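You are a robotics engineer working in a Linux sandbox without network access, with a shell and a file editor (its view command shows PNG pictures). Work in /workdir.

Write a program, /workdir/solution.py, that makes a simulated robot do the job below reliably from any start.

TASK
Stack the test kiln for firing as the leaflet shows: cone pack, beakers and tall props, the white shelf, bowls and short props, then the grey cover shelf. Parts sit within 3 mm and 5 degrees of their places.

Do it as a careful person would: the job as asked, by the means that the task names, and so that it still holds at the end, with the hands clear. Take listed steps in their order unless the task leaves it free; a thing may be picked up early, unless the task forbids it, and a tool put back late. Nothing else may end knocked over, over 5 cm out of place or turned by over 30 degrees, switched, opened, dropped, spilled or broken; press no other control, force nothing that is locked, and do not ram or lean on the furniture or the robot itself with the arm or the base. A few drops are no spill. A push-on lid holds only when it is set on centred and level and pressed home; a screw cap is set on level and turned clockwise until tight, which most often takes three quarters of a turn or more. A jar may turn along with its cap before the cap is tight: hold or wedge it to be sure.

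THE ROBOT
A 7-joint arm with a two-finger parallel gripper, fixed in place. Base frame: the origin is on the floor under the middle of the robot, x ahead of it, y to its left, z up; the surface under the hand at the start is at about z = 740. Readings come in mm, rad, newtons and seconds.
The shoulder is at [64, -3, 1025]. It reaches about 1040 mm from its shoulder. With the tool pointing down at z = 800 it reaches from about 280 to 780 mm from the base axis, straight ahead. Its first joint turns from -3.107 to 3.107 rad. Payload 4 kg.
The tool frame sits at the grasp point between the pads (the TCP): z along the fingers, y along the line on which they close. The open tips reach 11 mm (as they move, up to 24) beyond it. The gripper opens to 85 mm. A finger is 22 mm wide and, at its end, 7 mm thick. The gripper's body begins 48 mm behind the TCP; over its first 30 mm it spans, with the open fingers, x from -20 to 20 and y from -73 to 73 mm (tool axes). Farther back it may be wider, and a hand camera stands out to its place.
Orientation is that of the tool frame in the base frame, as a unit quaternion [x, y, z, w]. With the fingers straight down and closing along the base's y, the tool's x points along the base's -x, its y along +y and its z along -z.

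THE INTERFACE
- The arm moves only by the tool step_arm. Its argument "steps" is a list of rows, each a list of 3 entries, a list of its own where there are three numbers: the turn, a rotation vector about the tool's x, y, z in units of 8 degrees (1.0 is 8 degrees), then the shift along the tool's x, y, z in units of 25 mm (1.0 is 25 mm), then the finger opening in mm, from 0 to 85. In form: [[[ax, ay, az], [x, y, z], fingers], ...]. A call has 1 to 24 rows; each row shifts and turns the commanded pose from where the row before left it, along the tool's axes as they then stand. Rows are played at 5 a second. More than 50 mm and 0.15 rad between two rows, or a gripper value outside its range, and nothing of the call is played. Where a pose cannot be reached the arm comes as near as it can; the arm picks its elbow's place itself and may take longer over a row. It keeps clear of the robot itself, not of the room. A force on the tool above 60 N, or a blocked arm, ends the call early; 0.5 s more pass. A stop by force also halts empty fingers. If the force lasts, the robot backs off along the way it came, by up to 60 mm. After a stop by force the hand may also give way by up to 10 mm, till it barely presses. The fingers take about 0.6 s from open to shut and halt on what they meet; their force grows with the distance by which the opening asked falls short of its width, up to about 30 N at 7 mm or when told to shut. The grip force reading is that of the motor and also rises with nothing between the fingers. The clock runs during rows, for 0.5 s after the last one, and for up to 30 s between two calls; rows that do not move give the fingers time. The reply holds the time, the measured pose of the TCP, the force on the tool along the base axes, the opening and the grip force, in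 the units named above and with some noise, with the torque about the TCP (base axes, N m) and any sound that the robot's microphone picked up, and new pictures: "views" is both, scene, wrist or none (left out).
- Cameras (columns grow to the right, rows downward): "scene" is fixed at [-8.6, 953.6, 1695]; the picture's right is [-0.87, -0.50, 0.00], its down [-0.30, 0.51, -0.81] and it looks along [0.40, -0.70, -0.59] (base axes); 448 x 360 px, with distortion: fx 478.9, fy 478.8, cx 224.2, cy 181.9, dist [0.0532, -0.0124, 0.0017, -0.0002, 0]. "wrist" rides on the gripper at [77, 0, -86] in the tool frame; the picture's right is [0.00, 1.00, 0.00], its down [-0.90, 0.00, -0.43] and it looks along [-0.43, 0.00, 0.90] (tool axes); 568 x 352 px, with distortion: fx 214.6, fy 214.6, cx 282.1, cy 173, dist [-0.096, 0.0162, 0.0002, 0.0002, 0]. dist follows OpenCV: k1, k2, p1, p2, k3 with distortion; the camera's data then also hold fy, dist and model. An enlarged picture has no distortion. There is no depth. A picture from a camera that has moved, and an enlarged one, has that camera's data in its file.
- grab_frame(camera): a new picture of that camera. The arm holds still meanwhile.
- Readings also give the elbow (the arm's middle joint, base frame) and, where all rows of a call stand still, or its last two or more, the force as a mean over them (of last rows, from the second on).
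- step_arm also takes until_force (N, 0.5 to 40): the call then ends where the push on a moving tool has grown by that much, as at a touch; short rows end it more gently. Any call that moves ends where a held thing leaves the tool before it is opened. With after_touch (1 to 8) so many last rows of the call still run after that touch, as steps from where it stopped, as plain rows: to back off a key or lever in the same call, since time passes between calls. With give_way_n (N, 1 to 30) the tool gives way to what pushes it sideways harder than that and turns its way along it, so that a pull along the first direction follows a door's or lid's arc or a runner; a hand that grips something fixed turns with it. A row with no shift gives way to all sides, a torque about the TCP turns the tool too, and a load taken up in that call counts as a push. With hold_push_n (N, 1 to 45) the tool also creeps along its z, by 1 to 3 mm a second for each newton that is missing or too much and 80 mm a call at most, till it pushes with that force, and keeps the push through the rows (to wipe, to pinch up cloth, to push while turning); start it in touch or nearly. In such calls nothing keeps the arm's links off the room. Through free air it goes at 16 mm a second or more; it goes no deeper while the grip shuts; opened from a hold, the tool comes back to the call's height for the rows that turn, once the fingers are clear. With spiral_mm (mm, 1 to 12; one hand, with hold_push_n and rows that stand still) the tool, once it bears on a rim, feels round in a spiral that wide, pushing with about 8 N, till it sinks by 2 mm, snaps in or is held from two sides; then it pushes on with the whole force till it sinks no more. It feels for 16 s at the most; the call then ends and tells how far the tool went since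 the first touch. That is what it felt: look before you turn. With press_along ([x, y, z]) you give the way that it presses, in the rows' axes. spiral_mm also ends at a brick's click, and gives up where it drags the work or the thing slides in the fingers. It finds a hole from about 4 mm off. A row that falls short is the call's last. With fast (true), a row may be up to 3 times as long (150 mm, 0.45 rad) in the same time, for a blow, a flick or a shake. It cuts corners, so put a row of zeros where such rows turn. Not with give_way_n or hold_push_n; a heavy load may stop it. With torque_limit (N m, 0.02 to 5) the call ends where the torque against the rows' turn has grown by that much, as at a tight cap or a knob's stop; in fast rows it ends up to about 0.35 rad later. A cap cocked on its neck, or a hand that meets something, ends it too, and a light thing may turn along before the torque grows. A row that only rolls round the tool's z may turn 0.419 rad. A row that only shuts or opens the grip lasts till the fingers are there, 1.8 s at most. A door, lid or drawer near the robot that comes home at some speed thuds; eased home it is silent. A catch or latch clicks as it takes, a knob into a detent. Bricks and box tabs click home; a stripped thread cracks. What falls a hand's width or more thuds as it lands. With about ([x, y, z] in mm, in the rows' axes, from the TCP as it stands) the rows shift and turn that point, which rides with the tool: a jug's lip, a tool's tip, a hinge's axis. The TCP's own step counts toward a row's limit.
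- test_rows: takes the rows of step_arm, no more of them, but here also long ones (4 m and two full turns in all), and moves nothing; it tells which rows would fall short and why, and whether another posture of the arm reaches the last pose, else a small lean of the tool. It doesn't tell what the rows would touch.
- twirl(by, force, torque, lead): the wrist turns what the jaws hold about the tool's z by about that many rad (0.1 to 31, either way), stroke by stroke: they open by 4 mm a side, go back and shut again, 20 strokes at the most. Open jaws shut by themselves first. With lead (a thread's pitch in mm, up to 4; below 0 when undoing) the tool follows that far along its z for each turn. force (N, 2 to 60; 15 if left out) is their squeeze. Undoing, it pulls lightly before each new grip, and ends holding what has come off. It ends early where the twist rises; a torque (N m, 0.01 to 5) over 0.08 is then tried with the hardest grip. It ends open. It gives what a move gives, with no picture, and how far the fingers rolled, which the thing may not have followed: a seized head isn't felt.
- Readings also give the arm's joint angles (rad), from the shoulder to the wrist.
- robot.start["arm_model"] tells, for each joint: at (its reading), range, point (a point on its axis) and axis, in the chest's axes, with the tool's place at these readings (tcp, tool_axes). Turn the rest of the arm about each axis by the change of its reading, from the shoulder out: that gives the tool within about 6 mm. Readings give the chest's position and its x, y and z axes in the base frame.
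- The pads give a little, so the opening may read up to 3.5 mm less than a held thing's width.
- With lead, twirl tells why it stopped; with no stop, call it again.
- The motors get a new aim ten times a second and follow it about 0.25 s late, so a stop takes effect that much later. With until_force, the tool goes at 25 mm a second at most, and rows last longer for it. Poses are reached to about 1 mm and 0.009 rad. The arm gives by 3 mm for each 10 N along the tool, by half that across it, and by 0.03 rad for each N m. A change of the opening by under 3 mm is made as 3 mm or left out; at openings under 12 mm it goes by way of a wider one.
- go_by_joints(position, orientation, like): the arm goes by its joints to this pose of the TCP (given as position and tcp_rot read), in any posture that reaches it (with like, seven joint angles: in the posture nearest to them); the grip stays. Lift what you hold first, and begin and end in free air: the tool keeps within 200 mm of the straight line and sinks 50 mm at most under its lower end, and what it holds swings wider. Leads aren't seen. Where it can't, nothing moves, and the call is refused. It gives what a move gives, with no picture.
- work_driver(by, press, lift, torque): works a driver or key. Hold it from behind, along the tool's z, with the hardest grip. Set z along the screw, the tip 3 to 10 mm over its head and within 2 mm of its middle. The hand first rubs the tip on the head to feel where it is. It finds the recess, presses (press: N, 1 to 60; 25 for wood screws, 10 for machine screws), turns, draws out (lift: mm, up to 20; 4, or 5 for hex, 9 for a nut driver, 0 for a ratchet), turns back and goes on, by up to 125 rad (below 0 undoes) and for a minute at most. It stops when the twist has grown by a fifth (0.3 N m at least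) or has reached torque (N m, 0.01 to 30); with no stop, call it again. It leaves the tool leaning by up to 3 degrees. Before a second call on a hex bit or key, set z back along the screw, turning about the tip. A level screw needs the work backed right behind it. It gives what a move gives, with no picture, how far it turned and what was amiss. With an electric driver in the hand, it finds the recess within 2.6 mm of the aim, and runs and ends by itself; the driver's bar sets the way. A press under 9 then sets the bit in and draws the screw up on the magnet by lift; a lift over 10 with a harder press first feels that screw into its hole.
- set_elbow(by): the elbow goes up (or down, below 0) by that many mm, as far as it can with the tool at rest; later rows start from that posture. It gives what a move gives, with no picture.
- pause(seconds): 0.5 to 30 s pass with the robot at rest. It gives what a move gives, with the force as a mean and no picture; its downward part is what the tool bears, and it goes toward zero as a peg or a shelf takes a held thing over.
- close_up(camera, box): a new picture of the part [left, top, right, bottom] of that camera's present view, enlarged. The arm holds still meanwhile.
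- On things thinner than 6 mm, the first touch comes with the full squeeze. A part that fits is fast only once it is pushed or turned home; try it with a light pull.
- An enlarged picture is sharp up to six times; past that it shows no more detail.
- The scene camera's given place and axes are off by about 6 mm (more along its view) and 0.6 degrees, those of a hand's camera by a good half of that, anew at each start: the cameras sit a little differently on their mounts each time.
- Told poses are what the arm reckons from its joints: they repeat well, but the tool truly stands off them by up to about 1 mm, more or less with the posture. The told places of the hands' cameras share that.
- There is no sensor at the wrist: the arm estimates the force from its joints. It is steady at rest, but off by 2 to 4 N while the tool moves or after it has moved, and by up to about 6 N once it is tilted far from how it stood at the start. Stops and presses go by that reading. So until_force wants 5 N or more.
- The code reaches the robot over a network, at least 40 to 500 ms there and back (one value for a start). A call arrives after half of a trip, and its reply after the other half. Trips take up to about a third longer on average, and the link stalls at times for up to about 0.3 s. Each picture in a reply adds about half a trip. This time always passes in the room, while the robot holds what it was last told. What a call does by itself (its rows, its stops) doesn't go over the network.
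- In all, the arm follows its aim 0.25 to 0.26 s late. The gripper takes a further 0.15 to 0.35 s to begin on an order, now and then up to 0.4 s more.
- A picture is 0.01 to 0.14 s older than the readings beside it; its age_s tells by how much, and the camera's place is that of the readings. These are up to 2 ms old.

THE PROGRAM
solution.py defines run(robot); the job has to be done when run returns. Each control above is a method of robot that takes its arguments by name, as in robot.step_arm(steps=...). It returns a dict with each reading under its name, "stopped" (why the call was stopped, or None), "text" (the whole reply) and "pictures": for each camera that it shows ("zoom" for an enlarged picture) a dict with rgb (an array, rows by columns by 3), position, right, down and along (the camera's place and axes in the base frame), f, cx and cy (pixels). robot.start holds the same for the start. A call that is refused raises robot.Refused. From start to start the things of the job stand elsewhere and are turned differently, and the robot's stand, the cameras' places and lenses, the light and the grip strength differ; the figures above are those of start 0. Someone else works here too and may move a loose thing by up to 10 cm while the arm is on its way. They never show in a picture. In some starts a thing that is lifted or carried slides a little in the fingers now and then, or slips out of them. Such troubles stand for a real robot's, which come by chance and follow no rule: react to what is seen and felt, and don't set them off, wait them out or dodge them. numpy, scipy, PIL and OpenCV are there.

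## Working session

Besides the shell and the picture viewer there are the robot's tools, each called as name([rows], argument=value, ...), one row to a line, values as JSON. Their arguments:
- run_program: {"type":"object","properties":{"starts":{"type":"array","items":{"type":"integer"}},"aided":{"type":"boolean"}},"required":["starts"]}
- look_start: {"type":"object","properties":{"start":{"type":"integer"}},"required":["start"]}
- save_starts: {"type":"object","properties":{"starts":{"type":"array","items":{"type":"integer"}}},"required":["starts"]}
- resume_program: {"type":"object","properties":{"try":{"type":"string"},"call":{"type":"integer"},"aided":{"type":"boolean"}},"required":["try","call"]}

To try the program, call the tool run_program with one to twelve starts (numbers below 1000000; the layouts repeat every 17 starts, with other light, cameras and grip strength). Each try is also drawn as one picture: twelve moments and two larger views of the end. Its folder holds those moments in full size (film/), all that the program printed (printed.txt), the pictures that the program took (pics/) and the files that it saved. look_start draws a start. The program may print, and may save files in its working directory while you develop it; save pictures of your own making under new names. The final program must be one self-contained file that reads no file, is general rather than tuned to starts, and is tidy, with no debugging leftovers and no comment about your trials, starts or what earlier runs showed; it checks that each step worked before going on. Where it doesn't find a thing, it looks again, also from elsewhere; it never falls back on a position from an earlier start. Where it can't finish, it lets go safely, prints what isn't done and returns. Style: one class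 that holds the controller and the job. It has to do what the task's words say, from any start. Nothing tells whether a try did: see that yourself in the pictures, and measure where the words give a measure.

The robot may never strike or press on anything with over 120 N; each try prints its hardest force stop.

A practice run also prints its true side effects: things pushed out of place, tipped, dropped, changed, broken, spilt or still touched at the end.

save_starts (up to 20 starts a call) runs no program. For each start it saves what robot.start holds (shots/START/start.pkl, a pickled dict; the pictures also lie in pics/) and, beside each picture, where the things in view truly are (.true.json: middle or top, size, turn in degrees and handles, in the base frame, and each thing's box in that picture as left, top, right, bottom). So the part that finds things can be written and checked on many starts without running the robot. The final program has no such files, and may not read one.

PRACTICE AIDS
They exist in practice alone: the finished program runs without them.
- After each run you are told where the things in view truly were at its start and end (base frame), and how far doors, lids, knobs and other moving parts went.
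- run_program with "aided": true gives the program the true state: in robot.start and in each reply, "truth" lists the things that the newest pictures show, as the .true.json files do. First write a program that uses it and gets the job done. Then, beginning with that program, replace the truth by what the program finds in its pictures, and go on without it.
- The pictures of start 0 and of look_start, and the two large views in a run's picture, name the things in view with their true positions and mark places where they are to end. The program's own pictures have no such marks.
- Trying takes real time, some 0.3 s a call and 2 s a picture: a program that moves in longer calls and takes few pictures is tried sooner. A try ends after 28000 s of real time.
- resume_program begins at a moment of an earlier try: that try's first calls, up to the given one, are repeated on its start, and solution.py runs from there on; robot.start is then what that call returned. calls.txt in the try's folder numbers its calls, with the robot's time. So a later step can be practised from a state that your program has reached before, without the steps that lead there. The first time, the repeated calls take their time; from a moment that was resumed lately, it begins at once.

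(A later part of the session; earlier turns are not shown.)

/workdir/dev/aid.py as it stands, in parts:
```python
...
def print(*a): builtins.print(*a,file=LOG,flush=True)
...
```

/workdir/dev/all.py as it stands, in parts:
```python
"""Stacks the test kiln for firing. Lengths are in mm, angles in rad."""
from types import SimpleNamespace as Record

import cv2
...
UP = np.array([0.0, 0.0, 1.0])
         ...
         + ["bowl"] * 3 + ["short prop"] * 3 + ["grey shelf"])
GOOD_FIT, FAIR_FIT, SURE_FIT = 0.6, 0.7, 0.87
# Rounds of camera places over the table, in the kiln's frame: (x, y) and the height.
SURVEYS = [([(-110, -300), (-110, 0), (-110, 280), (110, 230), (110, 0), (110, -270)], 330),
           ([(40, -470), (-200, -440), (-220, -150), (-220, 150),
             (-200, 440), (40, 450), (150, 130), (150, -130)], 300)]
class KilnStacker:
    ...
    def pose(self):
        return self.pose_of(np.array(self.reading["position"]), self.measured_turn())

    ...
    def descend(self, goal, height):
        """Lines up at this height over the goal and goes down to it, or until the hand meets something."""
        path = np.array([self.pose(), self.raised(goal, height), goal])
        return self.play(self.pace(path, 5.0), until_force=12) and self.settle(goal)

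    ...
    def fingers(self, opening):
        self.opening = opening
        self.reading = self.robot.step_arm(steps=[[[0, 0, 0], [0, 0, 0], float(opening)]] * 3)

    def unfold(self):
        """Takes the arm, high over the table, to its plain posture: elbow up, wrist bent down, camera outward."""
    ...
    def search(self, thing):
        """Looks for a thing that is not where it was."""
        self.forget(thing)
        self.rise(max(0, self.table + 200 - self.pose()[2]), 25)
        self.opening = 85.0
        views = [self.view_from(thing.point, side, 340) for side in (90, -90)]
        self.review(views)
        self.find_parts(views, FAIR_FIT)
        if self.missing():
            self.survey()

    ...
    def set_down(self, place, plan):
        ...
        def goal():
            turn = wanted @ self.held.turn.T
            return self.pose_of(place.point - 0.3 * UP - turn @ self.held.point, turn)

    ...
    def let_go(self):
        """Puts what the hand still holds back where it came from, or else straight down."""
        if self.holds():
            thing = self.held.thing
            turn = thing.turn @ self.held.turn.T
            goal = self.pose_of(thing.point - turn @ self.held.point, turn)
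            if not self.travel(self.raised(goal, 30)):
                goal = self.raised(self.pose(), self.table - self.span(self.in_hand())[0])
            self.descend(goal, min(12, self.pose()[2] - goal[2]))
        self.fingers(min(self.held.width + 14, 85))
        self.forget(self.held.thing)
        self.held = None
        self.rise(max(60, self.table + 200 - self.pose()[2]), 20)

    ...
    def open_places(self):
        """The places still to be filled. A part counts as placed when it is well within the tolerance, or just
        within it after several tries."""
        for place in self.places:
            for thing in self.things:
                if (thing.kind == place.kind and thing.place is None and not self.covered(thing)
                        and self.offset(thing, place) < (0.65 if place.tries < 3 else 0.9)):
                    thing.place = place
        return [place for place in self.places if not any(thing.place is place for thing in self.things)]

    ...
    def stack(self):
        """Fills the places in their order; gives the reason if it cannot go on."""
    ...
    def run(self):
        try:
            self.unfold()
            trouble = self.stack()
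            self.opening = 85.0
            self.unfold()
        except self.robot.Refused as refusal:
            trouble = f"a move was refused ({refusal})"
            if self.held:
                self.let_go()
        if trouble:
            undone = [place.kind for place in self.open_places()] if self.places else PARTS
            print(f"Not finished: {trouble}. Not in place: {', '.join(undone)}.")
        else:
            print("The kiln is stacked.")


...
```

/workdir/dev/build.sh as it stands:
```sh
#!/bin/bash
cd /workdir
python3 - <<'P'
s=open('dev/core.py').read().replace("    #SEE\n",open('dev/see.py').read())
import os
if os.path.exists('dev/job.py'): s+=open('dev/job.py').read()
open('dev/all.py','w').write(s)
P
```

```bash
cd /workdir; cp -r dev dev_bak_030; python3 - <<'EOF'
def sub(f,a,b):
    s=open(f).read(); assert s.count(a)==1,(f,a,s.count(a)); open(f,'w').write(s.replace(a,b))
sub('dev/core.py','from types import SimpleNamespace as Record\n','from contextlib import suppress\nfrom types import SimpleNamespace as Record\n')
sub('dev/core.py','GOOD_FIT, FAIR_FIT, SURE_FIT = 0.6, 0.7, 0.87\n','GOOD_FIT, FAIR_FIT, SURE_FIT = 0.6, 0.7, 0.87\n# Where a held part is aimed, from its place.\nAIM = np.array([-0.5, 0.0, -0.3])\n')
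sub('dev/job.py','place.point - 0.3 * UP - turn @ self.held.point','place.point + AIM - turn @ self.held.point')
sub('dev/job.py','(0.65 if place.tries < 3 else 0.9)','(0.6 if place.tries < 3 else 0.9)')
sub('dev/job.py','''            self.descend(goal, min(12, self.pose()[2] - goal[2]))
''','''            self.descend(goal, min(12, self.pose()[2] - goal[2]))
        else:
            print(f"The {self.held.thing.kind} slipped out of the fingers.")
''')
sub('dev/job.py','''        """Looks for a thing that is not where it was."""
''','''        """Looks for a thing that is not where it was."""
        print(f"Looking again for the {thing.kind}.")
''')
sub('dev/job.py','''            trouble = self.stack()
            self.opening = 85.0
            self.unfold()
        except self.robot.Refused as refusal:
            trouble = f"a move was refused ({refusal})"
            if self.held:
                self.let_go()
''','''            trouble = self.stack()
        except self.robot.Refused as refusal:
            trouble = f"a move was refused ({refusal})"
        with suppress(self.robot.Refused):
            if self.held:
                self.let_go()
            self.opening = 85.0
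            self.unfold()
''')
EOF
dev/build.sh; grep -v '#DEV$' dev/all.py > solution.py; python3 -m py_compile solution.py; awk 'length>120' solution.py; diff clean_030.py solution.py; cp solution.py clean_031.py
```

```text
1a2
> from contextlib import suppress
53a55,56
> # Where a held part is aimed, from its place.
> AIM = np.array([-0.5, 0.0, -0.3])
1087a1091
>         print(f"Looking again for the {thing.kind}.")
1311c1315
<             return self.pose_of(place.point - 0.3 * UP - turn @ self.held.point, turn)
---
>             return self.pose_of(place.point + AIM - turn @ self.held.point, turn)
1340a1345,1346
>         else:
>             print(f"The {self.held.thing.kind} slipped out of the fingers.")
1394c1400
<                         and self.offset(thing, place) < (0.65 if place.tries < 3 else 0.9)):
---
>                         and self.offset(thing, place) < (0.6 if place.tries < 3 else 0.9)):
1519,1520d1524
<             self.opening = 85.0
<             self.unfold()
1522a1527
>         with suppress(self.robot.Refused):
1524a1530,1531
>             self.opening = 85.0
>             self.unfold()
```

run_program(starts=[114,115,116,117,118,119,120,121,122,123,124,125])

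```text
start 114: the program ran to its end; ended at 496 s after 307 calls; force stops 1, the hardest at 60 N; side effects: none; picture: runs/031_start114/film.png
truly, at the start (base frame, mm): tall kiln prop middle [459.0, -88.0, 777.0], turned 136.0 degrees; tall kiln prop middle [513.0, 156.0, 777.0], turned 95.0 degrees; tall kiln prop middle [519.0, 329.0, 777.0], turned 83.0 degrees; short kiln prop middle [793.0, 33.0, 765.0], turned 10.0 degrees; short kiln prop middle [619.0, -272.0, 765.0], turned -27.0 degrees; short kiln prop middle [526.0, -226.0, 765.0], turned -30.0 degrees; white kiln shelf middle [757.0, 315.0, 774.0], turned -89.0 degrees; grey cover shelf middle [765.0, -245.0, 771.0], turned -90.0 degrees; blue beaker middle [394.0, -85.0, 769.0], turned -134.0 degrees; small pink bowl middle [619.0, -450.0, 756.0], turned -82.0 degrees; green beaker middle [437.0, 155.0, 769.0], turned 5.0 degrees; small pink bowl middle [580.0, -155.0, 756.0], turned -143.0 degrees; yellow beaker middle [471.0, 43.0, 769.0], turned -40.0 degrees; small pink bowl middle [405.0, -293.0, 756.0], turned 170.0 degrees; cone pack middle [595.0, -323.0, 763.0], turned -173.0 degrees
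truly, at the end (base frame, mm): tall kiln prop middle [602.0, 86.0, 837.0], turned 164.0 degrees; tall kiln prop middle [602.0, -46.0, 837.0], turned 33.0 degrees; short kiln prop middle [602.0, -45.0, 908.0], turned 8.0 degrees; short kiln prop middle [602.0, 87.0, 908.0], turned 12.0 degrees; white kiln shelf middle [640.0, 20.0, 878.0], turned -90.0 degrees; grey cover shelf middle [641.0, 21.0, 934.0], turned -90.0 degrees; blue beaker middle [577.0, 20.0, 829.0], turned -124.0 degrees; small pink bowl middle [674.0, -40.0, 899.0], turned -27.0 degrees; green beaker middle [672.0, -35.0, 829.0], turned -25.0 degrees; small pink bowl middle [675.0, 79.0, 899.0], turned -65.0 degrees; yellow beaker middle [672.0, 75.0, 829.0], turned -35.0 degrees; small pink bowl middle [571.0, 21.0, 899.0], turned -149.0 degrees; cone pack middle [641.0, 20.0, 823.0], turned -90.0 degrees
Looking again for the grey shelf.
The kiln is stacked.

start 115: the program ran to its end; ended at 498 s after 285 calls; force stops 0; side effects: none; picture: runs/031_start115/film.png
truly, at the start (base frame, mm): tall kiln prop middle [606.0, 286.0, 777.0], turned 69.0 degrees; tall kiln prop middle [433.0, 261.0, 777.0], turned 168.0 degrees; tall kiln prop middle [604.0, 493.0, 777.0], turned -27.0 degrees; short kiln prop middle [428.0, -190.0, 765.0], turned -99.0 degrees; short kiln prop middle [790.0, 123.0, 765.0], turned 58.0 degrees; short kiln prop middle [531.0, -80.0, 765.0], turned -151.0 degrees; white kiln shelf middle [760.0, 398.0, 774.0], turned -86.0 degrees; grey cover shelf middle [741.0, -108.0, 771.0], turned -95.0 degrees; blue beaker middle [505.0, 345.0, 769.0], turned -92.0 degrees; small pink bowl middle [474.0, -65.0, 756.0], turned 0.0 degrees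; green beaker middle [451.0, 61.0, 769.0], turned 97.0 degrees; small pink bowl middle [565.0, -387.0, 756.0], turned 118.0 degrees; yellow beaker middle [586.0, 347.0, 769.0], turned -168.0 degrees; small pink bowl middle [588.0, -234.0, 756.0], turned -162.0 degrees; cone pack middle [685.0, -281.0, 763.0], turned 68.0 degrees
truly, at the end (base frame, mm): tall kiln prop middle [716.0, 120.0, 837.0], turned -1.0 degrees; tall kiln prop middle [602.0, 187.0, 837.0], turned 158.0 degrees; tall kiln prop middle [602.0, 55.0, 837.0], turned -78.0 degrees; short kiln prop middle [601.0, 55.0, 908.0], turned -62.0 degrees; short kiln prop middle [716.0, 121.0, 908.0], turned 68.0 degrees; short kiln prop middle [601.0, 187.0, 908.0], turned -124.0 degrees; white kiln shelf middle [640.0, 121.0, 878.0], turned -90.0 degrees; grey cover shelf middle [639.0, 121.0, 934.0], turned -90.0 degrees; blue beaker middle [576.0, 120.0, 829.0], turned -123.0 degrees; small pink bowl middle [674.0, 180.0, 899.0], turned 10.0 degrees; green beaker middle [672.0, 64.0, 829.0], turned 77.0 degrees; small pink bowl middle [674.0, 61.0, 899.0], turned 167.0 degrees; yellow beaker middle [671.0, 176.0, 829.0], turned 142.0 degrees; small pink bowl middle [571.0, 121.0, 899.0], turned -124.0 degrees; cone pack middle [639.0, 120.0, 823.0], turned -90.0 degrees
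The kiln is stacked.

start 116: the program ran to its end; ended at 457 s after 271 calls; force stops 0; side effects: none; picture: runs/031_start116/film.png
truly, at the start (base frame, mm): tall kiln prop middle [477.0, 244.0, 777.0], turned 32.0 degrees; tall kiln prop middle [571.0, 396.0, 777.0], turned 122.0 degrees; tall kiln prop middle [758.0, 144.0, 777.0], turned -99.0 degrees; short kiln prop middle [461.0, -100.0, 765.0], turned -2.0 degrees; short kiln prop middle [810.0, -43.0, 765.0], turned 85.0 degrees; short kiln prop middle [577.0, -302.0, 765.0], turned -34.0 degrees; white kiln shelf middle [764.0, 299.0, 774.0], turned -91.0 degrees; grey cover shelf middle [765.0, -245.0, 771.0], turned -90.0 degrees; blue beaker middle [548.0, 258.0, 769.0], turned 25.0 degrees; small pink bowl middle [504.0, -180.0, 756.0], turned 107.0 degrees; green beaker middle [513.0, 448.0, 769.0], turned 86.0 degrees; small pink bowl middle [335.0, -206.0, 756.0], turned -89.0 degrees; yellow beaker middle [471.0, 161.0, 769.0], turned 157.0 degrees; small pink bowl middle [469.0, -399.0, 756.0], turned 145.0 degrees; cone pack middle [634.0, -360.0, 763.0], turned -62.0 degrees
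truly, at the end (base frame, mm): tall kiln prop middle [601.0, 86.0, 837.0], turned 21.0 degrees; tall kiln prop middle [603.0, -45.0, 837.0], turned 71.0 degrees; short kiln prop middle [602.0, 87.0, 908.0], turned 18.0 degrees; short kiln prop middle [602.0, -45.0, 908.0], turned -3.0 degrees; white kiln shelf middle [640.0, 21.0, 878.0], turned -90.0 degrees; grey cover shelf middle [641.0, 21.0, 934.0], turned -90.0 degrees; blue beaker middle [576.0, 20.0, 829.0], turned -5.0 degrees; small pink bowl middle [674.0, 80.0, 899.0], turned 127.0 degrees; green beaker middle [671.0, -35.0, 829.0], turned 65.0 degrees; small pink bowl middle [572.0, 21.0, 899.0], turned -48.0 degrees; yellow beaker middle [672.0, 77.0, 829.0], turned 127.0 degrees; small pink bowl middle [674.0, -38.0, 899.0], turned -167.0 degrees
The kiln is stacked.

start 117: the program ran to its end; ended at 517 s after 285 calls; force stops 1, the hardest at 68 N; side effects: none; picture: runs/031_start117/film.png
truly, at the start (base frame, mm): tall kiln prop middle [463.0, 215.0, 777.0], turned 2.0 degrees; tall kiln prop middle [412.0, -100.0, 777.0], turned -61.0 degrees; tall kiln prop middle [333.0, 27.0, 777.0], turned 148.0 degrees; short kiln prop middle [584.0, -338.0, 765.0], turned 102.0 degrees; short kiln prop middle [592.0, -393.0, 765.0], turned -160.0 degrees; short kiln prop middle [570.0, -488.0, 765.0], turned 44.0 degrees; white kiln shelf middle [765.0, 85.0, 774.0], turned -90.0 degrees; grey cover shelf middle [758.0, -396.0, 771.0], turned -95.0 degrees; blue beaker middle [599.0, 4.0, 769.0], turned -31.0 degrees; small pink bowl middle [794.0, -140.0, 756.0], turned -2.0 degrees; green beaker middle [561.0, 105.0, 769.0], turned -44.0 degrees; small pink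 bowl middle [461.0, -248.0, 756.0], turned -47.0 degrees; yellow beaker middle [643.0, 265.0, 769.0], turned -68.0 degrees; small pink bowl middle [618.0, -581.0, 756.0], turned -163.0 degrees; cone pack middle [337.0, -429.0, 763.0], turned 173.0 degrees
truly, at the end (base frame, mm): tall kiln prop middle [377.0, -319.0, 777.0], turned -78.0 degrees; tall kiln prop middle [459.0, -1.0, 777.0], turned -41.0 degrees; tall kiln prop middle [558.0, 43.0, 777.0], turned 138.0 degrees; short kiln prop middle [584.0, -338.0, 765.0], turned 102.0 degrees; short kiln prop middle [592.0, -393.0, 765.0], turned -160.0 degrees; short kiln prop middle [570.0, -488.0, 765.0], turned 44.0 degrees; white kiln shelf middle [763.0, 83.0, 773.0], turned -93.0 degrees; grey cover shelf middle [758.0, -396.0, 771.0], turned -95.0 degrees; blue beaker middle [446.0, 103.0, 769.0], turned 1.0 degrees; small pink bowl middle [482.0, -425.0, 756.0], turned -32.0 degrees; green beaker middle [432.0, -532.0, 769.0], turned -114.0 degrees; small pink bowl middle [461.0, -248.0, 756.0], turned -47.0 degrees; yellow beaker middle [575.0, 188.0, 769.0], turned -49.0 degrees; small pink bowl middle [618.0, -581.0, 756.0], turned -163.0 degrees; cone pack middle [640.0, -180.0, 823.0], turned -90.0 degrees
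Looking again for the bowl.
Looking again for the white shelf.
Looking again for the cone pack.
Not finished: the hand finds no way to take the cone pack. Not in place: cone pack, blue beaker, yellow beaker, green beaker, tall prop, tall prop, tall prop, white shelf, bowl, bowl, bowl, short prop, short prop, short prop, grey shelf.

start 118: the program ran to its end; ended at 498 s after 306 calls; force stops 0; side effects: none; picture: runs/031_start118/film.png
truly, at the start (base frame, mm): tall kiln prop middle [578.0, -98.0, 777.0], turned -26.0 degrees; tall kiln prop middle [797.0, 106.0, 777.0], turned 52.0 degrees; tall kiln prop middle [534.0, 567.0, 777.0], turned -148.0 degrees; short kiln prop middle [656.0, -275.0, 765.0], turned 75.0 degrees; short kiln prop middle [414.0, 44.0, 765.0], turned 151.0 degrees; short kiln prop middle [577.0, -249.0, 765.0], turned -84.0 degrees; white kiln shelf middle [706.0, 449.0, 774.0], turned -56.0 degrees; grey cover shelf middle [743.0, -117.0, 771.0], turned -92.0 degrees; blue beaker middle [508.0, 445.0, 769.0], turned -50.0 degrees; small pink bowl middle [360.0, -38.0, 756.0], turned -2.0 degrees; green beaker middle [414.0, 228.0, 769.0], turned 2.0 degrees; small pink bowl middle [490.0, -97.0, 756.0], turned 139.0 degrees; yellow beaker middle [428.0, 345.0, 769.0], turned -107.0 degrees; small pink bowl middle [472.0, -202.0, 756.0], turned -107.0 degrees; cone pack middle [684.0, -378.0, 763.0], turned 71.0 degrees
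truly, at the end (base frame, mm): tall kiln prop middle [602.0, 186.0, 837.0], turned 14.0 degrees; tall kiln prop middle [716.0, 119.0, 837.0], turned 51.0 degrees; tall kiln prop middle [602.0, 54.0, 837.0], turned 152.0 degrees; short kiln prop middle [602.0, 55.0, 908.0], turned 106.0 degrees; short kiln prop middle [716.0, 121.0, 908.0], turned 155.0 degrees; short kiln prop middle [602.0, 187.0, 908.0], turned -33.0 degrees; white kiln shelf middle [640.0, 121.0, 878.0], turned -90.0 degrees; grey cover shelf middle [640.0, 121.0, 934.0], turned -89.0 degrees; blue beaker middle [577.0, 120.0, 829.0], turned -80.0 degrees; small pink bowl middle [572.0, 121.0, 899.0], turned 20.0 degrees; green beaker middle [672.0, 64.0, 829.0], turned -39.0 degrees; small pink bowl middle [674.0, 180.0, 899.0], turned 147.0 degrees; yellow beaker middle [672.0, 175.0, 829.0], turned -126.0 degrees; small pink bowl middle [674.0, 62.0, 899.0], turned -66.0 degrees; cone pack middle [640.0, 120.0, 823.0], turned -90.0 degrees
Looking again for the bowl.
The kiln is stacked.

start 119: the program ran to its end; ended at 564 s after 336 calls; force stops 0; side effects: none; picture: runs/031_start119/film.png
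truly, at the start (base frame, mm): tall kiln prop middle [477.0, 63.0, 777.0], turned -116.0 degrees; tall kiln prop middle [389.0, 96.0, 777.0], turned 32.0 degrees; tall kiln prop middle [556.0, 294.0, 777.0], turned 29.0 degrees; short kiln prop middle [460.0, -246.0, 765.0], turned 52.0 degrees; short kiln prop middle [565.0, -323.0, 765.0], turned 157.0 degrees; white kiln shelf middle [761.0, 224.0, 774.0], turned -95.0 degrees; grey cover shelf middle [765.0, -345.0, 771.0], turned -90.0 degrees; blue beaker middle [380.0, 188.0, 769.0], turned -5.0 degrees; small pink bowl middle [534.0, -239.0, 756.0], turned 86.0 degrees; green beaker middle [436.0, -103.0, 769.0], turned 58.0 degrees; small pink bowl middle [417.0, -435.0, 756.0], turned 83.0 degrees; yellow beaker middle [617.0, 171.0, 769.0], turned 167.0 degrees; small pink bowl middle [535.0, -467.0, 756.0], turned -162.0 degrees; cone pack middle [381.0, -277.0, 763.0], turned 100.0 degrees
truly, at the end (base frame, mm): tall kiln prop middle [602.0, -13.0, 837.0], turned 11.0 degrees; tall kiln prop middle [603.0, -146.0, 837.0], turned -22.0 degrees; short kiln prop middle [602.0, -14.0, 908.0], turned -175.0 degrees; short kiln prop middle [602.0, -146.0, 908.0], turned -3.0 degrees; white kiln shelf middle [640.0, -80.0, 878.0], turned -90.0 degrees; grey cover shelf middle [641.0, -80.0, 934.0], turned -90.0 degrees; blue beaker middle [576.0, -79.0, 829.0], turned -55.0 degrees; small pink bowl middle [675.0, -21.0, 899.0], turned 157.0 degrees; green beaker middle [672.0, -135.0, 829.0], turned 109.0 degrees; small pink bowl middle [674.0, -139.0, 899.0], turned 134.0 degrees; yellow beaker middle [672.0, -23.0, 829.0], turned 156.0 degrees; small pink bowl middle [572.0, -80.0, 899.0], turned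 -136.0 degrees
The kiln is stacked.

start 120: the program ran to its end; ended at 660 s after 328 calls; force stops 0; side effects: none; picture: runs/031_start120/film.png
truly, at the start (base frame, mm): tall kiln prop middle [844.0, 91.0, 777.0], turned 141.0 degrees; tall kiln prop middle [473.0, 334.0, 777.0], turned -158.0 degrees; tall kiln prop middle [601.0, 428.0, 777.0], turned 78.0 degrees; short kiln prop middle [496.0, -208.0, 765.0], turned -71.0 degrees; short kiln prop middle [652.0, -382.0, 765.0], turned -148.0 degrees; short kiln prop middle [438.0, 18.0, 765.0], turned -92.0 degrees; white kiln shelf middle [740.0, 281.0, 774.0], turned -79.0 degrees; grey cover shelf middle [763.0, -194.0, 771.0], turned -88.0 degrees; blue beaker middle [577.0, 275.0, 769.0], turned 113.0 degrees; small pink bowl middle [625.0, -134.0, 756.0], turned -98.0 degrees; green beaker middle [485.0, 123.0, 769.0], turned -20.0 degrees; small pink bowl middle [541.0, -146.0, 756.0], turned 3.0 degrees; yellow beaker middle [461.0, 408.0, 769.0], turned 109.0 degrees; small pink bowl middle [574.0, -349.0, 756.0], turned 83.0 degrees; cone pack middle [495.0, -263.0, 763.0], turned 19.0 degrees; shelf rest middle [763.0, -194.0, 755.0], turned -88.0 degrees
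truly, at the end (base frame, mm): tall kiln prop middle [716.0, 70.0, 837.0], turned 132.0 degrees; tall kiln prop middle [602.0, 137.0, 837.0], turned -178.0 degrees; tall kiln prop middle [602.0, 4.0, 837.0], turned 27.0 degrees; short kiln prop middle [602.0, 137.0, 908.0], turned -30.0 degrees; short kiln prop middle [601.0, 5.0, 908.0], turned -88.0 degrees; short kiln prop middle [715.0, 70.0, 908.0], turned -62.0 degrees; white kiln shelf middle [640.0, 70.0, 878.0], turned -91.0 degrees; grey cover shelf middle [640.0, 70.0, 934.0], turned -90.0 degrees; blue beaker middle [575.0, 70.0, 829.0], turned 92.0 degrees; small pink bowl middle [674.0, 129.0, 899.0], turned -58.0 degrees; green beaker middle [671.0, 15.0, 829.0], turned -19.0 degrees; small pink bowl middle [572.0, 71.0, 899.0], turned 1.0 degrees; yellow beaker middle [671.0, 126.0, 829.0], turned 69.0 degrees; small pink bowl middle [673.0, 10.0, 899.0], turned 73.0 degrees
Looking again for the bowl.
The kiln is stacked.

start 121: the program ran to its end; ended at 477 s after 285 calls; force stops 0; side effects: none; picture: runs/031_start121/film.png
truly, at the start (base frame, mm): tall kiln prop middle [410.0, 295.0, 777.0], turned 157.0 degrees; tall kiln prop middle [496.0, 389.0, 777.0], turned 127.0 degrees; tall kiln prop middle [604.0, 366.0, 777.0], turned 179.0 degrees; short kiln prop middle [521.0, -34.0, 765.0], turned 110.0 degrees; short kiln prop middle [629.0, -165.0, 765.0], turned 142.0 degrees; short kiln prop middle [632.0, -304.0, 765.0], turned 162.0 degrees; white kiln shelf middle [756.0, 390.0, 774.0], turned -89.0 degrees; grey cover shelf middle [765.0, -145.0, 771.0], turned -90.0 degrees; blue beaker middle [485.0, 275.0, 769.0], turned 139.0 degrees; small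 pink bowl middle [805.0, 36.0, 756.0], turned -106.0 degrees; green beaker middle [598.0, 269.0, 769.0], turned -25.0 degrees; small pink bowl middle [466.0, 186.0, 756.0], turned 29.0 degrees; yellow beaker middle [363.0, 470.0, 769.0], turned 163.0 degrees; small pink bowl middle [588.0, -235.0, 756.0], turned -150.0 degrees; cone pack middle [359.0, -113.0, 763.0], turned -81.0 degrees; shelf rest middle [765.0, -145.0, 755.0], turned -90.0 degrees
truly, at the end (base frame, mm): tall kiln prop middle [601.0, 186.0, 837.0], turned 146.0 degrees; tall kiln prop middle [602.0, 55.0, 837.0], turned 87.0 degrees; tall kiln prop middle [716.0, 120.0, 837.0], turned 148.0 degrees; short kiln prop middle [715.0, 120.0, 908.0], turned 120.0 degrees; short kiln prop middle [601.0, 186.0, 908.0], turned 168.0 degrees; short kiln prop middle [601.0, 54.0, 908.0], turned -168.0 degrees; white kiln shelf middle [639.0, 120.0, 878.0], turned -90.0 degrees; grey cover shelf middle [639.0, 120.0, 934.0], turned -90.0 degrees; blue beaker middle [576.0, 121.0, 829.0], turned 118.0 degrees; small pink bowl middle [571.0, 120.0, 899.0], turned -97.0 degrees; green beaker middle [671.0, 65.0, 829.0], turned -135.0 degrees; small pink bowl middle [673.0, 179.0, 899.0], turned 9.0 degrees; yellow beaker middle [672.0, 176.0, 829.0], turned 123.0 degrees; small pink bowl middle [674.0, 61.0, 899.0], turned -139.0 degrees; cone pack middle [640.0, 120.0, 823.0], turned -90.0 degrees
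Looking again for the bowl.
The kiln is stacked.

start 122: the program ran to its end; ended at 461 s after 273 calls; force stops 0; side effects: none; picture: runs/031_start122/film.png
truly, at the start (base frame, mm): tall kiln prop middle [802.0, -115.0, 777.0], turned 72.0 degrees; tall kiln prop middle [471.0, 150.0, 777.0], turned 129.0 degrees; tall kiln prop middle [526.0, 66.0, 777.0], turned 77.0 degrees; short kiln prop middle [433.0, -459.0, 765.0], turned -39.0 degrees; short kiln prop middle [602.0, -361.0, 765.0], turned 70.0 degrees; short kiln prop middle [414.0, -402.0, 765.0], turned -175.0 degrees; white kiln shelf middle [749.0, 35.0, 774.0], turned -97.0 degrees; grey cover shelf middle [744.0, -432.0, 771.0], turned -88.0 degrees; blue beaker middle [431.0, -140.0, 769.0], turned 69.0 degrees; small pink bowl middle [538.0, -374.0, 756.0], turned 103.0 degrees; green beaker middle [510.0, 253.0, 769.0], turned 120.0 degrees; small pink bowl middle [402.0, -260.0, 756.0], turned -92.0 degrees; yellow beaker middle [505.0, -12.0, 769.0], turned 124.0 degrees; small pink bowl middle [499.0, -468.0, 756.0], turned 117.0 degrees; cone pack middle [596.0, -647.0, 763.0], turned 169.0 degrees
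truly, at the end (base frame, mm): tall kiln prop middle [601.0, -246.0, 837.0], turned 79.0 degrees; tall kiln prop middle [602.0, -114.0, 837.0], turned 47.0 degrees; short kiln prop middle [601.0, -245.0, 908.0], turned -9.0 degrees; short kiln prop middle [601.0, -113.0, 908.0], turned -135.0 degrees; white kiln shelf middle [640.0, -179.0, 878.0], turned -90.0 degrees; grey cover shelf middle [640.0, -180.0, 934.0], turned -90.0 degrees; blue beaker middle [576.0, -180.0, 829.0], turned 69.0 degrees; small pink bowl middle [674.0, -120.0, 899.0], turned 113.0 degrees; green beaker middle [672.0, -235.0, 829.0], turned 70.0 degrees; small pink bowl middle [572.0, -179.0, 899.0], turned -72.0 degrees; yellow beaker middle [672.0, -124.0, 829.0], turned 113.0 degrees; small pink bowl middle [673.0, -239.0, 899.0], turned 127.0 degrees; cone pack middle [639.0, -180.0, 823.0], turned -90.0 degrees
The kiln is stacked.

start 123: the program ran to its end; ended at 506 s after 270 calls; force stops 0; side effects: none; picture: runs/031_start123/film.png
truly, at the start (base frame, mm): tall kiln prop middle [474.0, -114.0, 777.0], turned -95.0 degrees; tall kiln prop middle [495.0, 306.0, 777.0], turned 53.0 degrees; tall kiln prop middle [671.0, 354.0, 777.0], turned -92.0 degrees; short kiln prop middle [690.0, -474.0, 765.0], turned 4.0 degrees; short kiln prop middle [523.0, -351.0, 765.0], turned -111.0 degrees; short kiln prop middle [386.0, -213.0, 765.0], turned -142.0 degrees; white kiln shelf middle [711.0, 161.0, 774.0], turned -91.0 degrees; grey cover shelf middle [736.0, -312.0, 771.0], turned -90.0 degrees; blue beaker middle [455.0, 157.0, 769.0], turned -89.0 degrees; small pink bowl middle [530.0, 132.0, 756.0], turned -1.0 degrees; green beaker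 middle [544.0, 215.0, 769.0], turned 123.0 degrees; small pink bowl middle [595.0, -375.0, 756.0], turned 49.0 degrees; yellow beaker middle [436.0, -33.0, 769.0], turned 163.0 degrees; small pink bowl middle [637.0, -564.0, 756.0], turned 125.0 degrees; cone pack middle [550.0, -294.0, 763.0], turned -22.0 degrees; shelf rest middle [711.0, 161.0, 755.0], turned -91.0 degrees
truly, at the end (base frame, mm): tall kiln prop middle [602.0, -13.0, 837.0], turned 13.0 degrees; tall kiln prop middle [602.0, -146.0, 837.0], turned -138.0 degrees; short kiln prop middle [602.0, -146.0, 908.0], turned 23.0 degrees; short kiln prop middle [603.0, -14.0, 908.0], turned -72.0 degrees; white kiln shelf middle [641.0, -80.0, 878.0], turned -90.0 degrees; grey cover shelf middle [641.0, -81.0, 934.0], turned -90.0 degrees; blue beaker middle [576.0, -80.0, 829.0], turned -119.0 degrees; small pink bowl middle [675.0, -21.0, 899.0], turned -31.0 degrees; green beaker middle [671.0, -135.0, 829.0], turned 73.0 degrees; small pink bowl middle [572.0, -80.0, 899.0], turned 57.0 degrees; yellow beaker middle [672.0, -24.0, 829.0], turned -175.0 degrees; small pink bowl middle [674.0, -139.0, 899.0], turned 166.0 degrees; cone pack middle [640.0, -80.0, 823.0], turned -90.0 degrees
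The kiln is stacked.

start 124: the program ran to its end; ended at 491 s after 285 calls; force stops 0; side effects: none; picture: runs/031_start124/film.png
truly, at the start (base frame, mm): tall kiln prop middle [550.0, -136.0, 777.0], turned 180.0 degrees; tall kiln prop middle [679.0, 110.0, 777.0], turned 173.0 degrees; tall kiln prop middle [537.0, 102.0, 777.0], turned -40.0 degrees; short kiln prop middle [574.0, -522.0, 765.0], turned 104.0 degrees; short kiln prop middle [836.0, -341.0, 765.0], turned -22.0 degrees; short kiln prop middle [532.0, -679.0, 765.0], turned -142.0 degrees; white kiln shelf middle [765.0, -15.0, 774.0], turned -90.0 degrees; grey cover shelf middle [765.0, -545.0, 771.0], turned -90.0 degrees; blue beaker middle [418.0, -28.0, 769.0], turned 105.0 degrees; small pink bowl middle [520.0, -460.0, 756.0], turned -4.0 degrees; green beaker middle [623.0, 19.0, 769.0], turned -126.0 degrees; small pink bowl middle [477.0, -204.0, 756.0], turned 34.0 degrees; yellow beaker middle [541.0, -58.0, 769.0], turned -85.0 degrees; small pink bowl middle [349.0, -338.0, 756.0], turned 101.0 degrees; cone pack middle [352.0, -478.0, 763.0], turned 109.0 degrees; shelf rest middle [765.0, -15.0, 755.0], turned -90.0 degrees
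truly, at the end (base frame, mm): tall kiln prop middle [602.0, -346.0, 837.0], turned -74.0 degrees; short kiln prop middle [601.0, -346.0, 908.0], turned -34.0 degrees; white kiln shelf middle [640.0, -280.0, 878.0], turned -90.0 degrees; grey cover shelf middle [639.0, -281.0, 934.0], turned -90.0 degrees; blue beaker middle [576.0, -280.0, 829.0], turned 76.0 degrees; small pink bowl middle [570.0, -280.0, 899.0], turned 6.0 degrees; green beaker middle [672.0, -336.0, 829.0], turned -156.0 degrees; small pink bowl middle [673.0, -221.0, 899.0], turned 9.0 degrees; yellow beaker middle [672.0, -225.0, 829.0], turned -55.0 degrees; small pink bowl middle [674.0, -340.0, 899.0], turned 121.0 degrees; cone pack middle [640.0, -279.0, 823.0], turned -90.0 degrees
The kiln is stacked.

start 125: the program ran to its end; ended at 494 s after 266 calls; force stops 0; side effects: none; picture: runs/031_start125/film.png
truly, at the start (base frame, mm): tall kiln prop middle [824.0, 202.0, 777.0], turned -91.0 degrees; tall kiln prop middle [843.0, 136.0, 777.0], turned 107.0 degrees; tall kiln prop middle [639.0, 295.0, 777.0], turned -86.0 degrees; short kiln prop middle [455.0, -76.0, 765.0], turned -113.0 degrees; short kiln prop middle [669.0, -349.0, 765.0], turned -164.0 degrees; short kiln prop middle [507.0, -83.0, 765.0], turned 145.0 degrees; white kiln shelf middle [765.0, 335.0, 774.0], turned -90.0 degrees; grey cover shelf middle [722.0, -175.0, 771.0], turned -106.0 degrees; blue beaker middle [593.0, 377.0, 769.0], turned -175.0 degrees; small pink bowl middle [346.0, 15.0, 756.0], turned -20.0 degrees; green beaker middle [464.0, 99.0, 769.0], turned 87.0 degrees; small pink bowl middle [523.0, -391.0, 756.0], turned 49.0 degrees; yellow beaker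 middle [449.0, 253.0, 769.0], turned 8.0 degrees; small pink bowl middle [476.0, -152.0, 756.0], turned -4.0 degrees; cone pack middle [567.0, -231.0, 763.0], turned 29.0 degrees; shelf rest middle [722.0, -175.0, 755.0], turned -106.0 degrees
truly, at the end (base frame, mm): tall kiln prop middle [602.0, 4.0, 837.0], turned -121.0 degrees; tall kiln prop middle [715.0, 70.0, 837.0], turned 87.0 degrees; tall kiln prop middle [602.0, 135.0, 837.0], turned -87.0 degrees; short kiln prop middle [602.0, 135.0, 908.0], turned -94.0 degrees; short kiln prop middle [602.0, 4.0, 908.0], turned -143.0 degrees; white kiln shelf middle [640.0, 70.0, 878.0], turned -90.0 degrees; grey cover shelf middle [639.0, 69.0, 934.0], turned -90.0 degrees; blue beaker middle [576.0, 70.0, 829.0], turned 165.0 degrees; small pink bowl middle [571.0, 70.0, 899.0], turned -20.0 degrees; green beaker middle [672.0, 14.0, 829.0], turned 67.0 degrees; small pink bowl middle [674.0, 11.0, 899.0], turned 98.0 degrees; yellow beaker middle [672.0, 126.0, 829.0], turned -2.0 degrees; small pink bowl middle [674.0, 129.0, 899.0], turned 56.0 degrees; cone pack middle [639.0, 70.0, 823.0], turned -91.0 degrees
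The kiln is stacked.
```

```bash
cd /workdir; cmp solution.py clean_031.py && echo same; cat runs/031_start117/printed.txt; awk '{printf "%s:%s:%s ", $1,$2,substr($4,1,4)}' runs/031_start117/calls.txt | fold -w 220; echo; ls runs/031_start117/pics | grep png | tr '\n' ' '; cat runs/031_start117/pics/005_zoom.json
```

```text
same
Looking again for the bowl.
Looking again for the white shelf.
Looking again for the cone pack.
Not finished: the hand finds no way to take the cone pack. Not in place: cone pack, blue beaker, yellow beaker, green beaker, tall prop, tall prop, tall prop, white shelf, bowl, bowl, bowl, short prop, short prop, short prop, grey shelf.
1:1.9:step 2:10.2:go_b 3:12.5:step 4:12.7:clos 5:15.5:step 6:15.6:clos 7:17.8:step 8:18.0:clos 9:20.6:step 10:20.8:clos 11:25.0:step 12:25.2:clos 13:29.4:step 14:29.6:clos 15:33.8:step 16:34.0:clos 17:38.6:step 18:38.8:c
los 19:42.5:step 20:42.7:clos 21:45.7:step 22:45.9:clos 23:48.7:step 24:48.8:clos 25:51.4:step 26:51.5:clos 27:54.1:step 28:54.3:clos 29:56.9:step 30:57.0:clos 31:72.1:step 32:72.3:clos 33:74.5:step 34:74.7:clos 35:80.1:
step 36:81.4:step 37:81.6:clos 38:84.2:step 39:86.1:step 40:86.5:clos 41:88.9:step 42:89.1:clos 43:91.9:step 44:92.0:clos 45:94.2:step 46:94.4:clos 47:97.5:step 48:98.8:step 49:99.0:clos 50:99.2:clos 51:101.8:step 52:103
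.7:step 53:105.5:step 54:110.2:step 55:110.4:clos 56:110.7:clos 57:113.2:step 58:114.9:step 59:117.0:step 60:117.1:clos 61:121.6:step 62:122.9:step 63:123.0:clos 64:123.3:clos 65:126.7:step 66:128.0:step 67:130.2:step 68
:132.0:step 69:136.9:step 70:137.1:clos 71:137.4:clos 72:140.0:step 73:141.7:step 74:144.2:step 75:144.3:clos 76:147.6:step 77:148.9:step 78:149.0:clos 79:149.3:clos 80:152.1:step 81:154.0:step 82:155.8:step 83:159.1:ste
p 84:159.3:clos 85:159.5:clos 86:162.1:step 87:163.8:step 88:165.9:step 89:166.0:clos 90:170.7:step 91:171.9:step 92:172.1:clos 93:172.4:clos 94:175.1:step 95:177.3:step 96:179.2:step 97:184.1:step 98:184.2:clos 99:184.5
:clos 100:187.1:step 101:188.8:step 102:190.8:step 103:191.0:clos 104:194.5:step 105:195.8:step 106:196.0:clos 107:196.3:clos 108:199.0:step 109:200.7:step 110:202.7:step 111:207.6:step 112:207.8:clos 113:208.0:clos 114:
210.6:step 115:212.5:step 116:214.6:step 117:214.8:clos 118:218.4:step 119:219.7:step 120:219.9:clos 121:220.1:clos 122:222.9:step 123:224.6:step 124:226.4:step 125:231.0:step 126:231.2:clos 127:231.4:clos 128:234.1:step
 129:235.7:step 130:237.8:step 131:238.0:clos 132:242.4:step 133:243.8:step 134:244.0:clos 135:244.3:clos 136:247.1:step 137:248.8:step 138:250.6:step 139:255.1:step 140:255.3:clos 141:255.6:clos 142:258.3:step 143:260.1
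:step 144:262.3:step 145:262.5:clos 146:266.5:step 147:267.7:step 148:267.9:clos 149:268.2:clos 150:271.0:step 151:272.7:step 152:274.6:step 153:280.1:step 154:281.1:step 155:281.3:clos 156:281.6:clos 157:284.4:step 158:
286.1:step 159:288.1:step 160:288.3:clos 161:291.1:step 162:291.3:clos 163:295.6:step 164:295.8:clos 165:298.9:set_ 166:302.6:step 167:302.7:clos 168:307.8:step 169:309.0:step 170:309.2:clos 171:309.5:clos 172:311.9:step
 173:313.2:step 174:315.8:step 175:317.8:step 176:320.1:step 177:322.2:step 178:322.4:clos 179:324.8:step 180:324.9:clos 181:339.0:step 182:339.2:clos 183:341.5:step 184:341.6:clos 185:344.2:step 186:344.4:clos 187:346.6
:step 188:346.8:clos 189:349.4:step 190:351.6:step 191:351.8:clos 192:354.2:step 193:354.4:clos 194:362.2:step 195:362.4:clos 196:364.6:step 197:364.8:clos 198:368.4:step 199:369.7:step 200:369.9:clos 201:370.2:clos 202:
373.0:step 203:374.7:step 204:376.6:step 205:380.2:step 206:380.4:clos 207:380.7:clos 208:383.3:step 209:385.0:step 210:387.1:step 211:387.2:clos 212:390.7:step 213:392.0:step 214:392.2:clos 215:392.5:clos 216:395.5:step
 217:396.7:step 218:398.4:step 219:400.2:step 220:404.4:step 221:404.5:clos 222:404.8:clos 223:407.4:step 224:409.0:step 225:411.1:step 226:411.3:clos 227:415.1:step 228:416.4:step 229:416.6:clos 230:416.8:clos 231:419.6
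:step 232:421.3:step 233:423.1:step 234:427.7:step 235:427.9:clos 236:428.1:clos 237:430.7:step 238:432.4:step 239:434.5:step 240:434.6:clos 241:437.7:step 242:439.6:step 243:439.7:clos 244:440.0:clos 245:442.8:step 246:
444.1:step 247:445.7:step 248:447.6:step 249:452.1:step 250:452.2:clos 251:452.5:clos 252:455.1:step 253:456.8:step 254:458.8:step 255:459.0:clos 256:462.8:step 257:464.0:step 258:464.2:clos 259:464.5:clos 260:467.3:step
 261:469.2:step 262:471.1:step 263:475.6:step 264:475.8:clos 265:476.1:clos 266:478.7:step 267:480.6:step 268:482.7:step 269:482.8:clos 270:486.9:step 271:488.2:step 272:488.4:clos 273:488.6:clos 274:491.4:step 275:493.6
:step 276:495.5:step 277:499.8:step 278:500.0:clos 279:500.2:clos 280:502.9:step 281:504.7:step 282:506.8:step 283:507.0:clos 284:513.9:step 285:516.6:go_b 
000_scene.png 000_wrist.png 005_zoom.png 008_zoom.png 010_zoom.png 013_zoom.png 015_zoom.png 018_zoom.png 020_zoom.png 023_zoom.png 025_zoom.png 028_zoom.png 030_zoom.png 033_zoom.png 035_zoom.png 038_zoom.png 041_zoom.png 043_zoom.png 047_zoom.png 051_zoom.png 053_zoom.png 056_zoom.png 058_zoom.png 062_zoom.png 063_zoom.png 070_zoom.png 071_zoom.png 076_zoom.png 079_zoom.png 080_zoom.png 088_zoom.png 090_zoom.png 094_zoom.png 098_zoom.png 099_zoom.png 105_zoom.png 106_zoom.png 111_zoom.png 114_zoom.png 115_zoom.png 121_zoom.png 122_zoom.png 127_zoom.png 131_zoom.png 132_zoom.png 138_zoom.png 139_zoom.png 143_zoom.png 147_zoom.png 148_zoom.png 153_zoom.png 154_zoom.png 159_zoom.png 163_zoom.png 164_zoom.png 169_zoom.png 170_zoom.png 175_zoom.png 178_zoom.png 179_zoom.png 186_zoom.png 187_zoom.png 192_zoom.png 194_zoom.png 196_zoom.png 199_zoom.png 203_zoom.png 204_zoom.png 211_zoom.png 214_zoom.png 216_zoom.png 218_zoom.png 221_zoom.png 223_zoom.png 226_zoom.png 228_zoom.png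 230_zoom.png 233_zoom.png 236_zoom.png 237_zoom.png 242_zoom.png 243_zoom.png 248_zoom.png 251_zoom.png 252_zoom.png 259_zoom.png 260_zoom.png 264_zoom.png 267_zoom.png 268_zoom.png 274_zoom.png 275_zoom.png 279_zoom.png 282_zoom.png 283_zoom.png 290_zoom.png 291_zoom.png 295_zoom.png 298_zoom.png 299_zoom.png 304_zoom.png 305_zoom.png 310_zoom.png 313_zoom.png 314_zoom.png 319_zoom.png 320_zoom.png 325_zoom.png {"position": [580.0, -87.5, 1301.9], "right": [0.006, -1.0, -0.0017], "down": [-0.9919, -0.0061, 0.1271], "along": [-0.1272, 0.0009, -0.9919], "f": 183.7, "cx": 282.5, "cy": 172.7, "age_s": 0.025}
```

View /workdir/runs/031_start117/film.png

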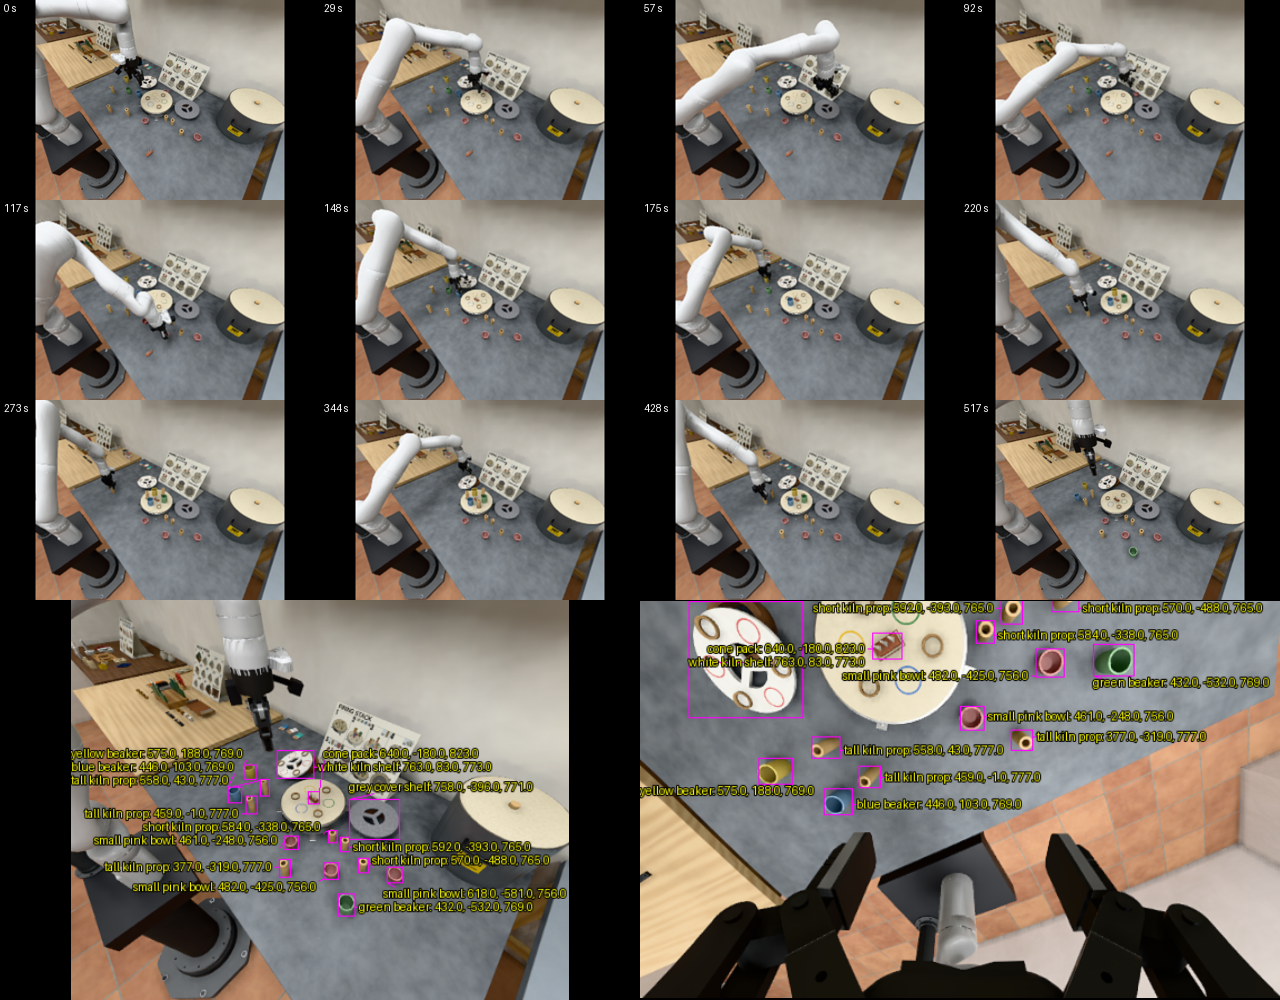

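save_starts(starts=[114,117])

```text
shots/114: start.pkl, pics/000_scene.true.json, pics/000_wrist.true.json
shots/117: start.pkl, pics/000_scene.true.json, pics/000_wrist.true.json
```

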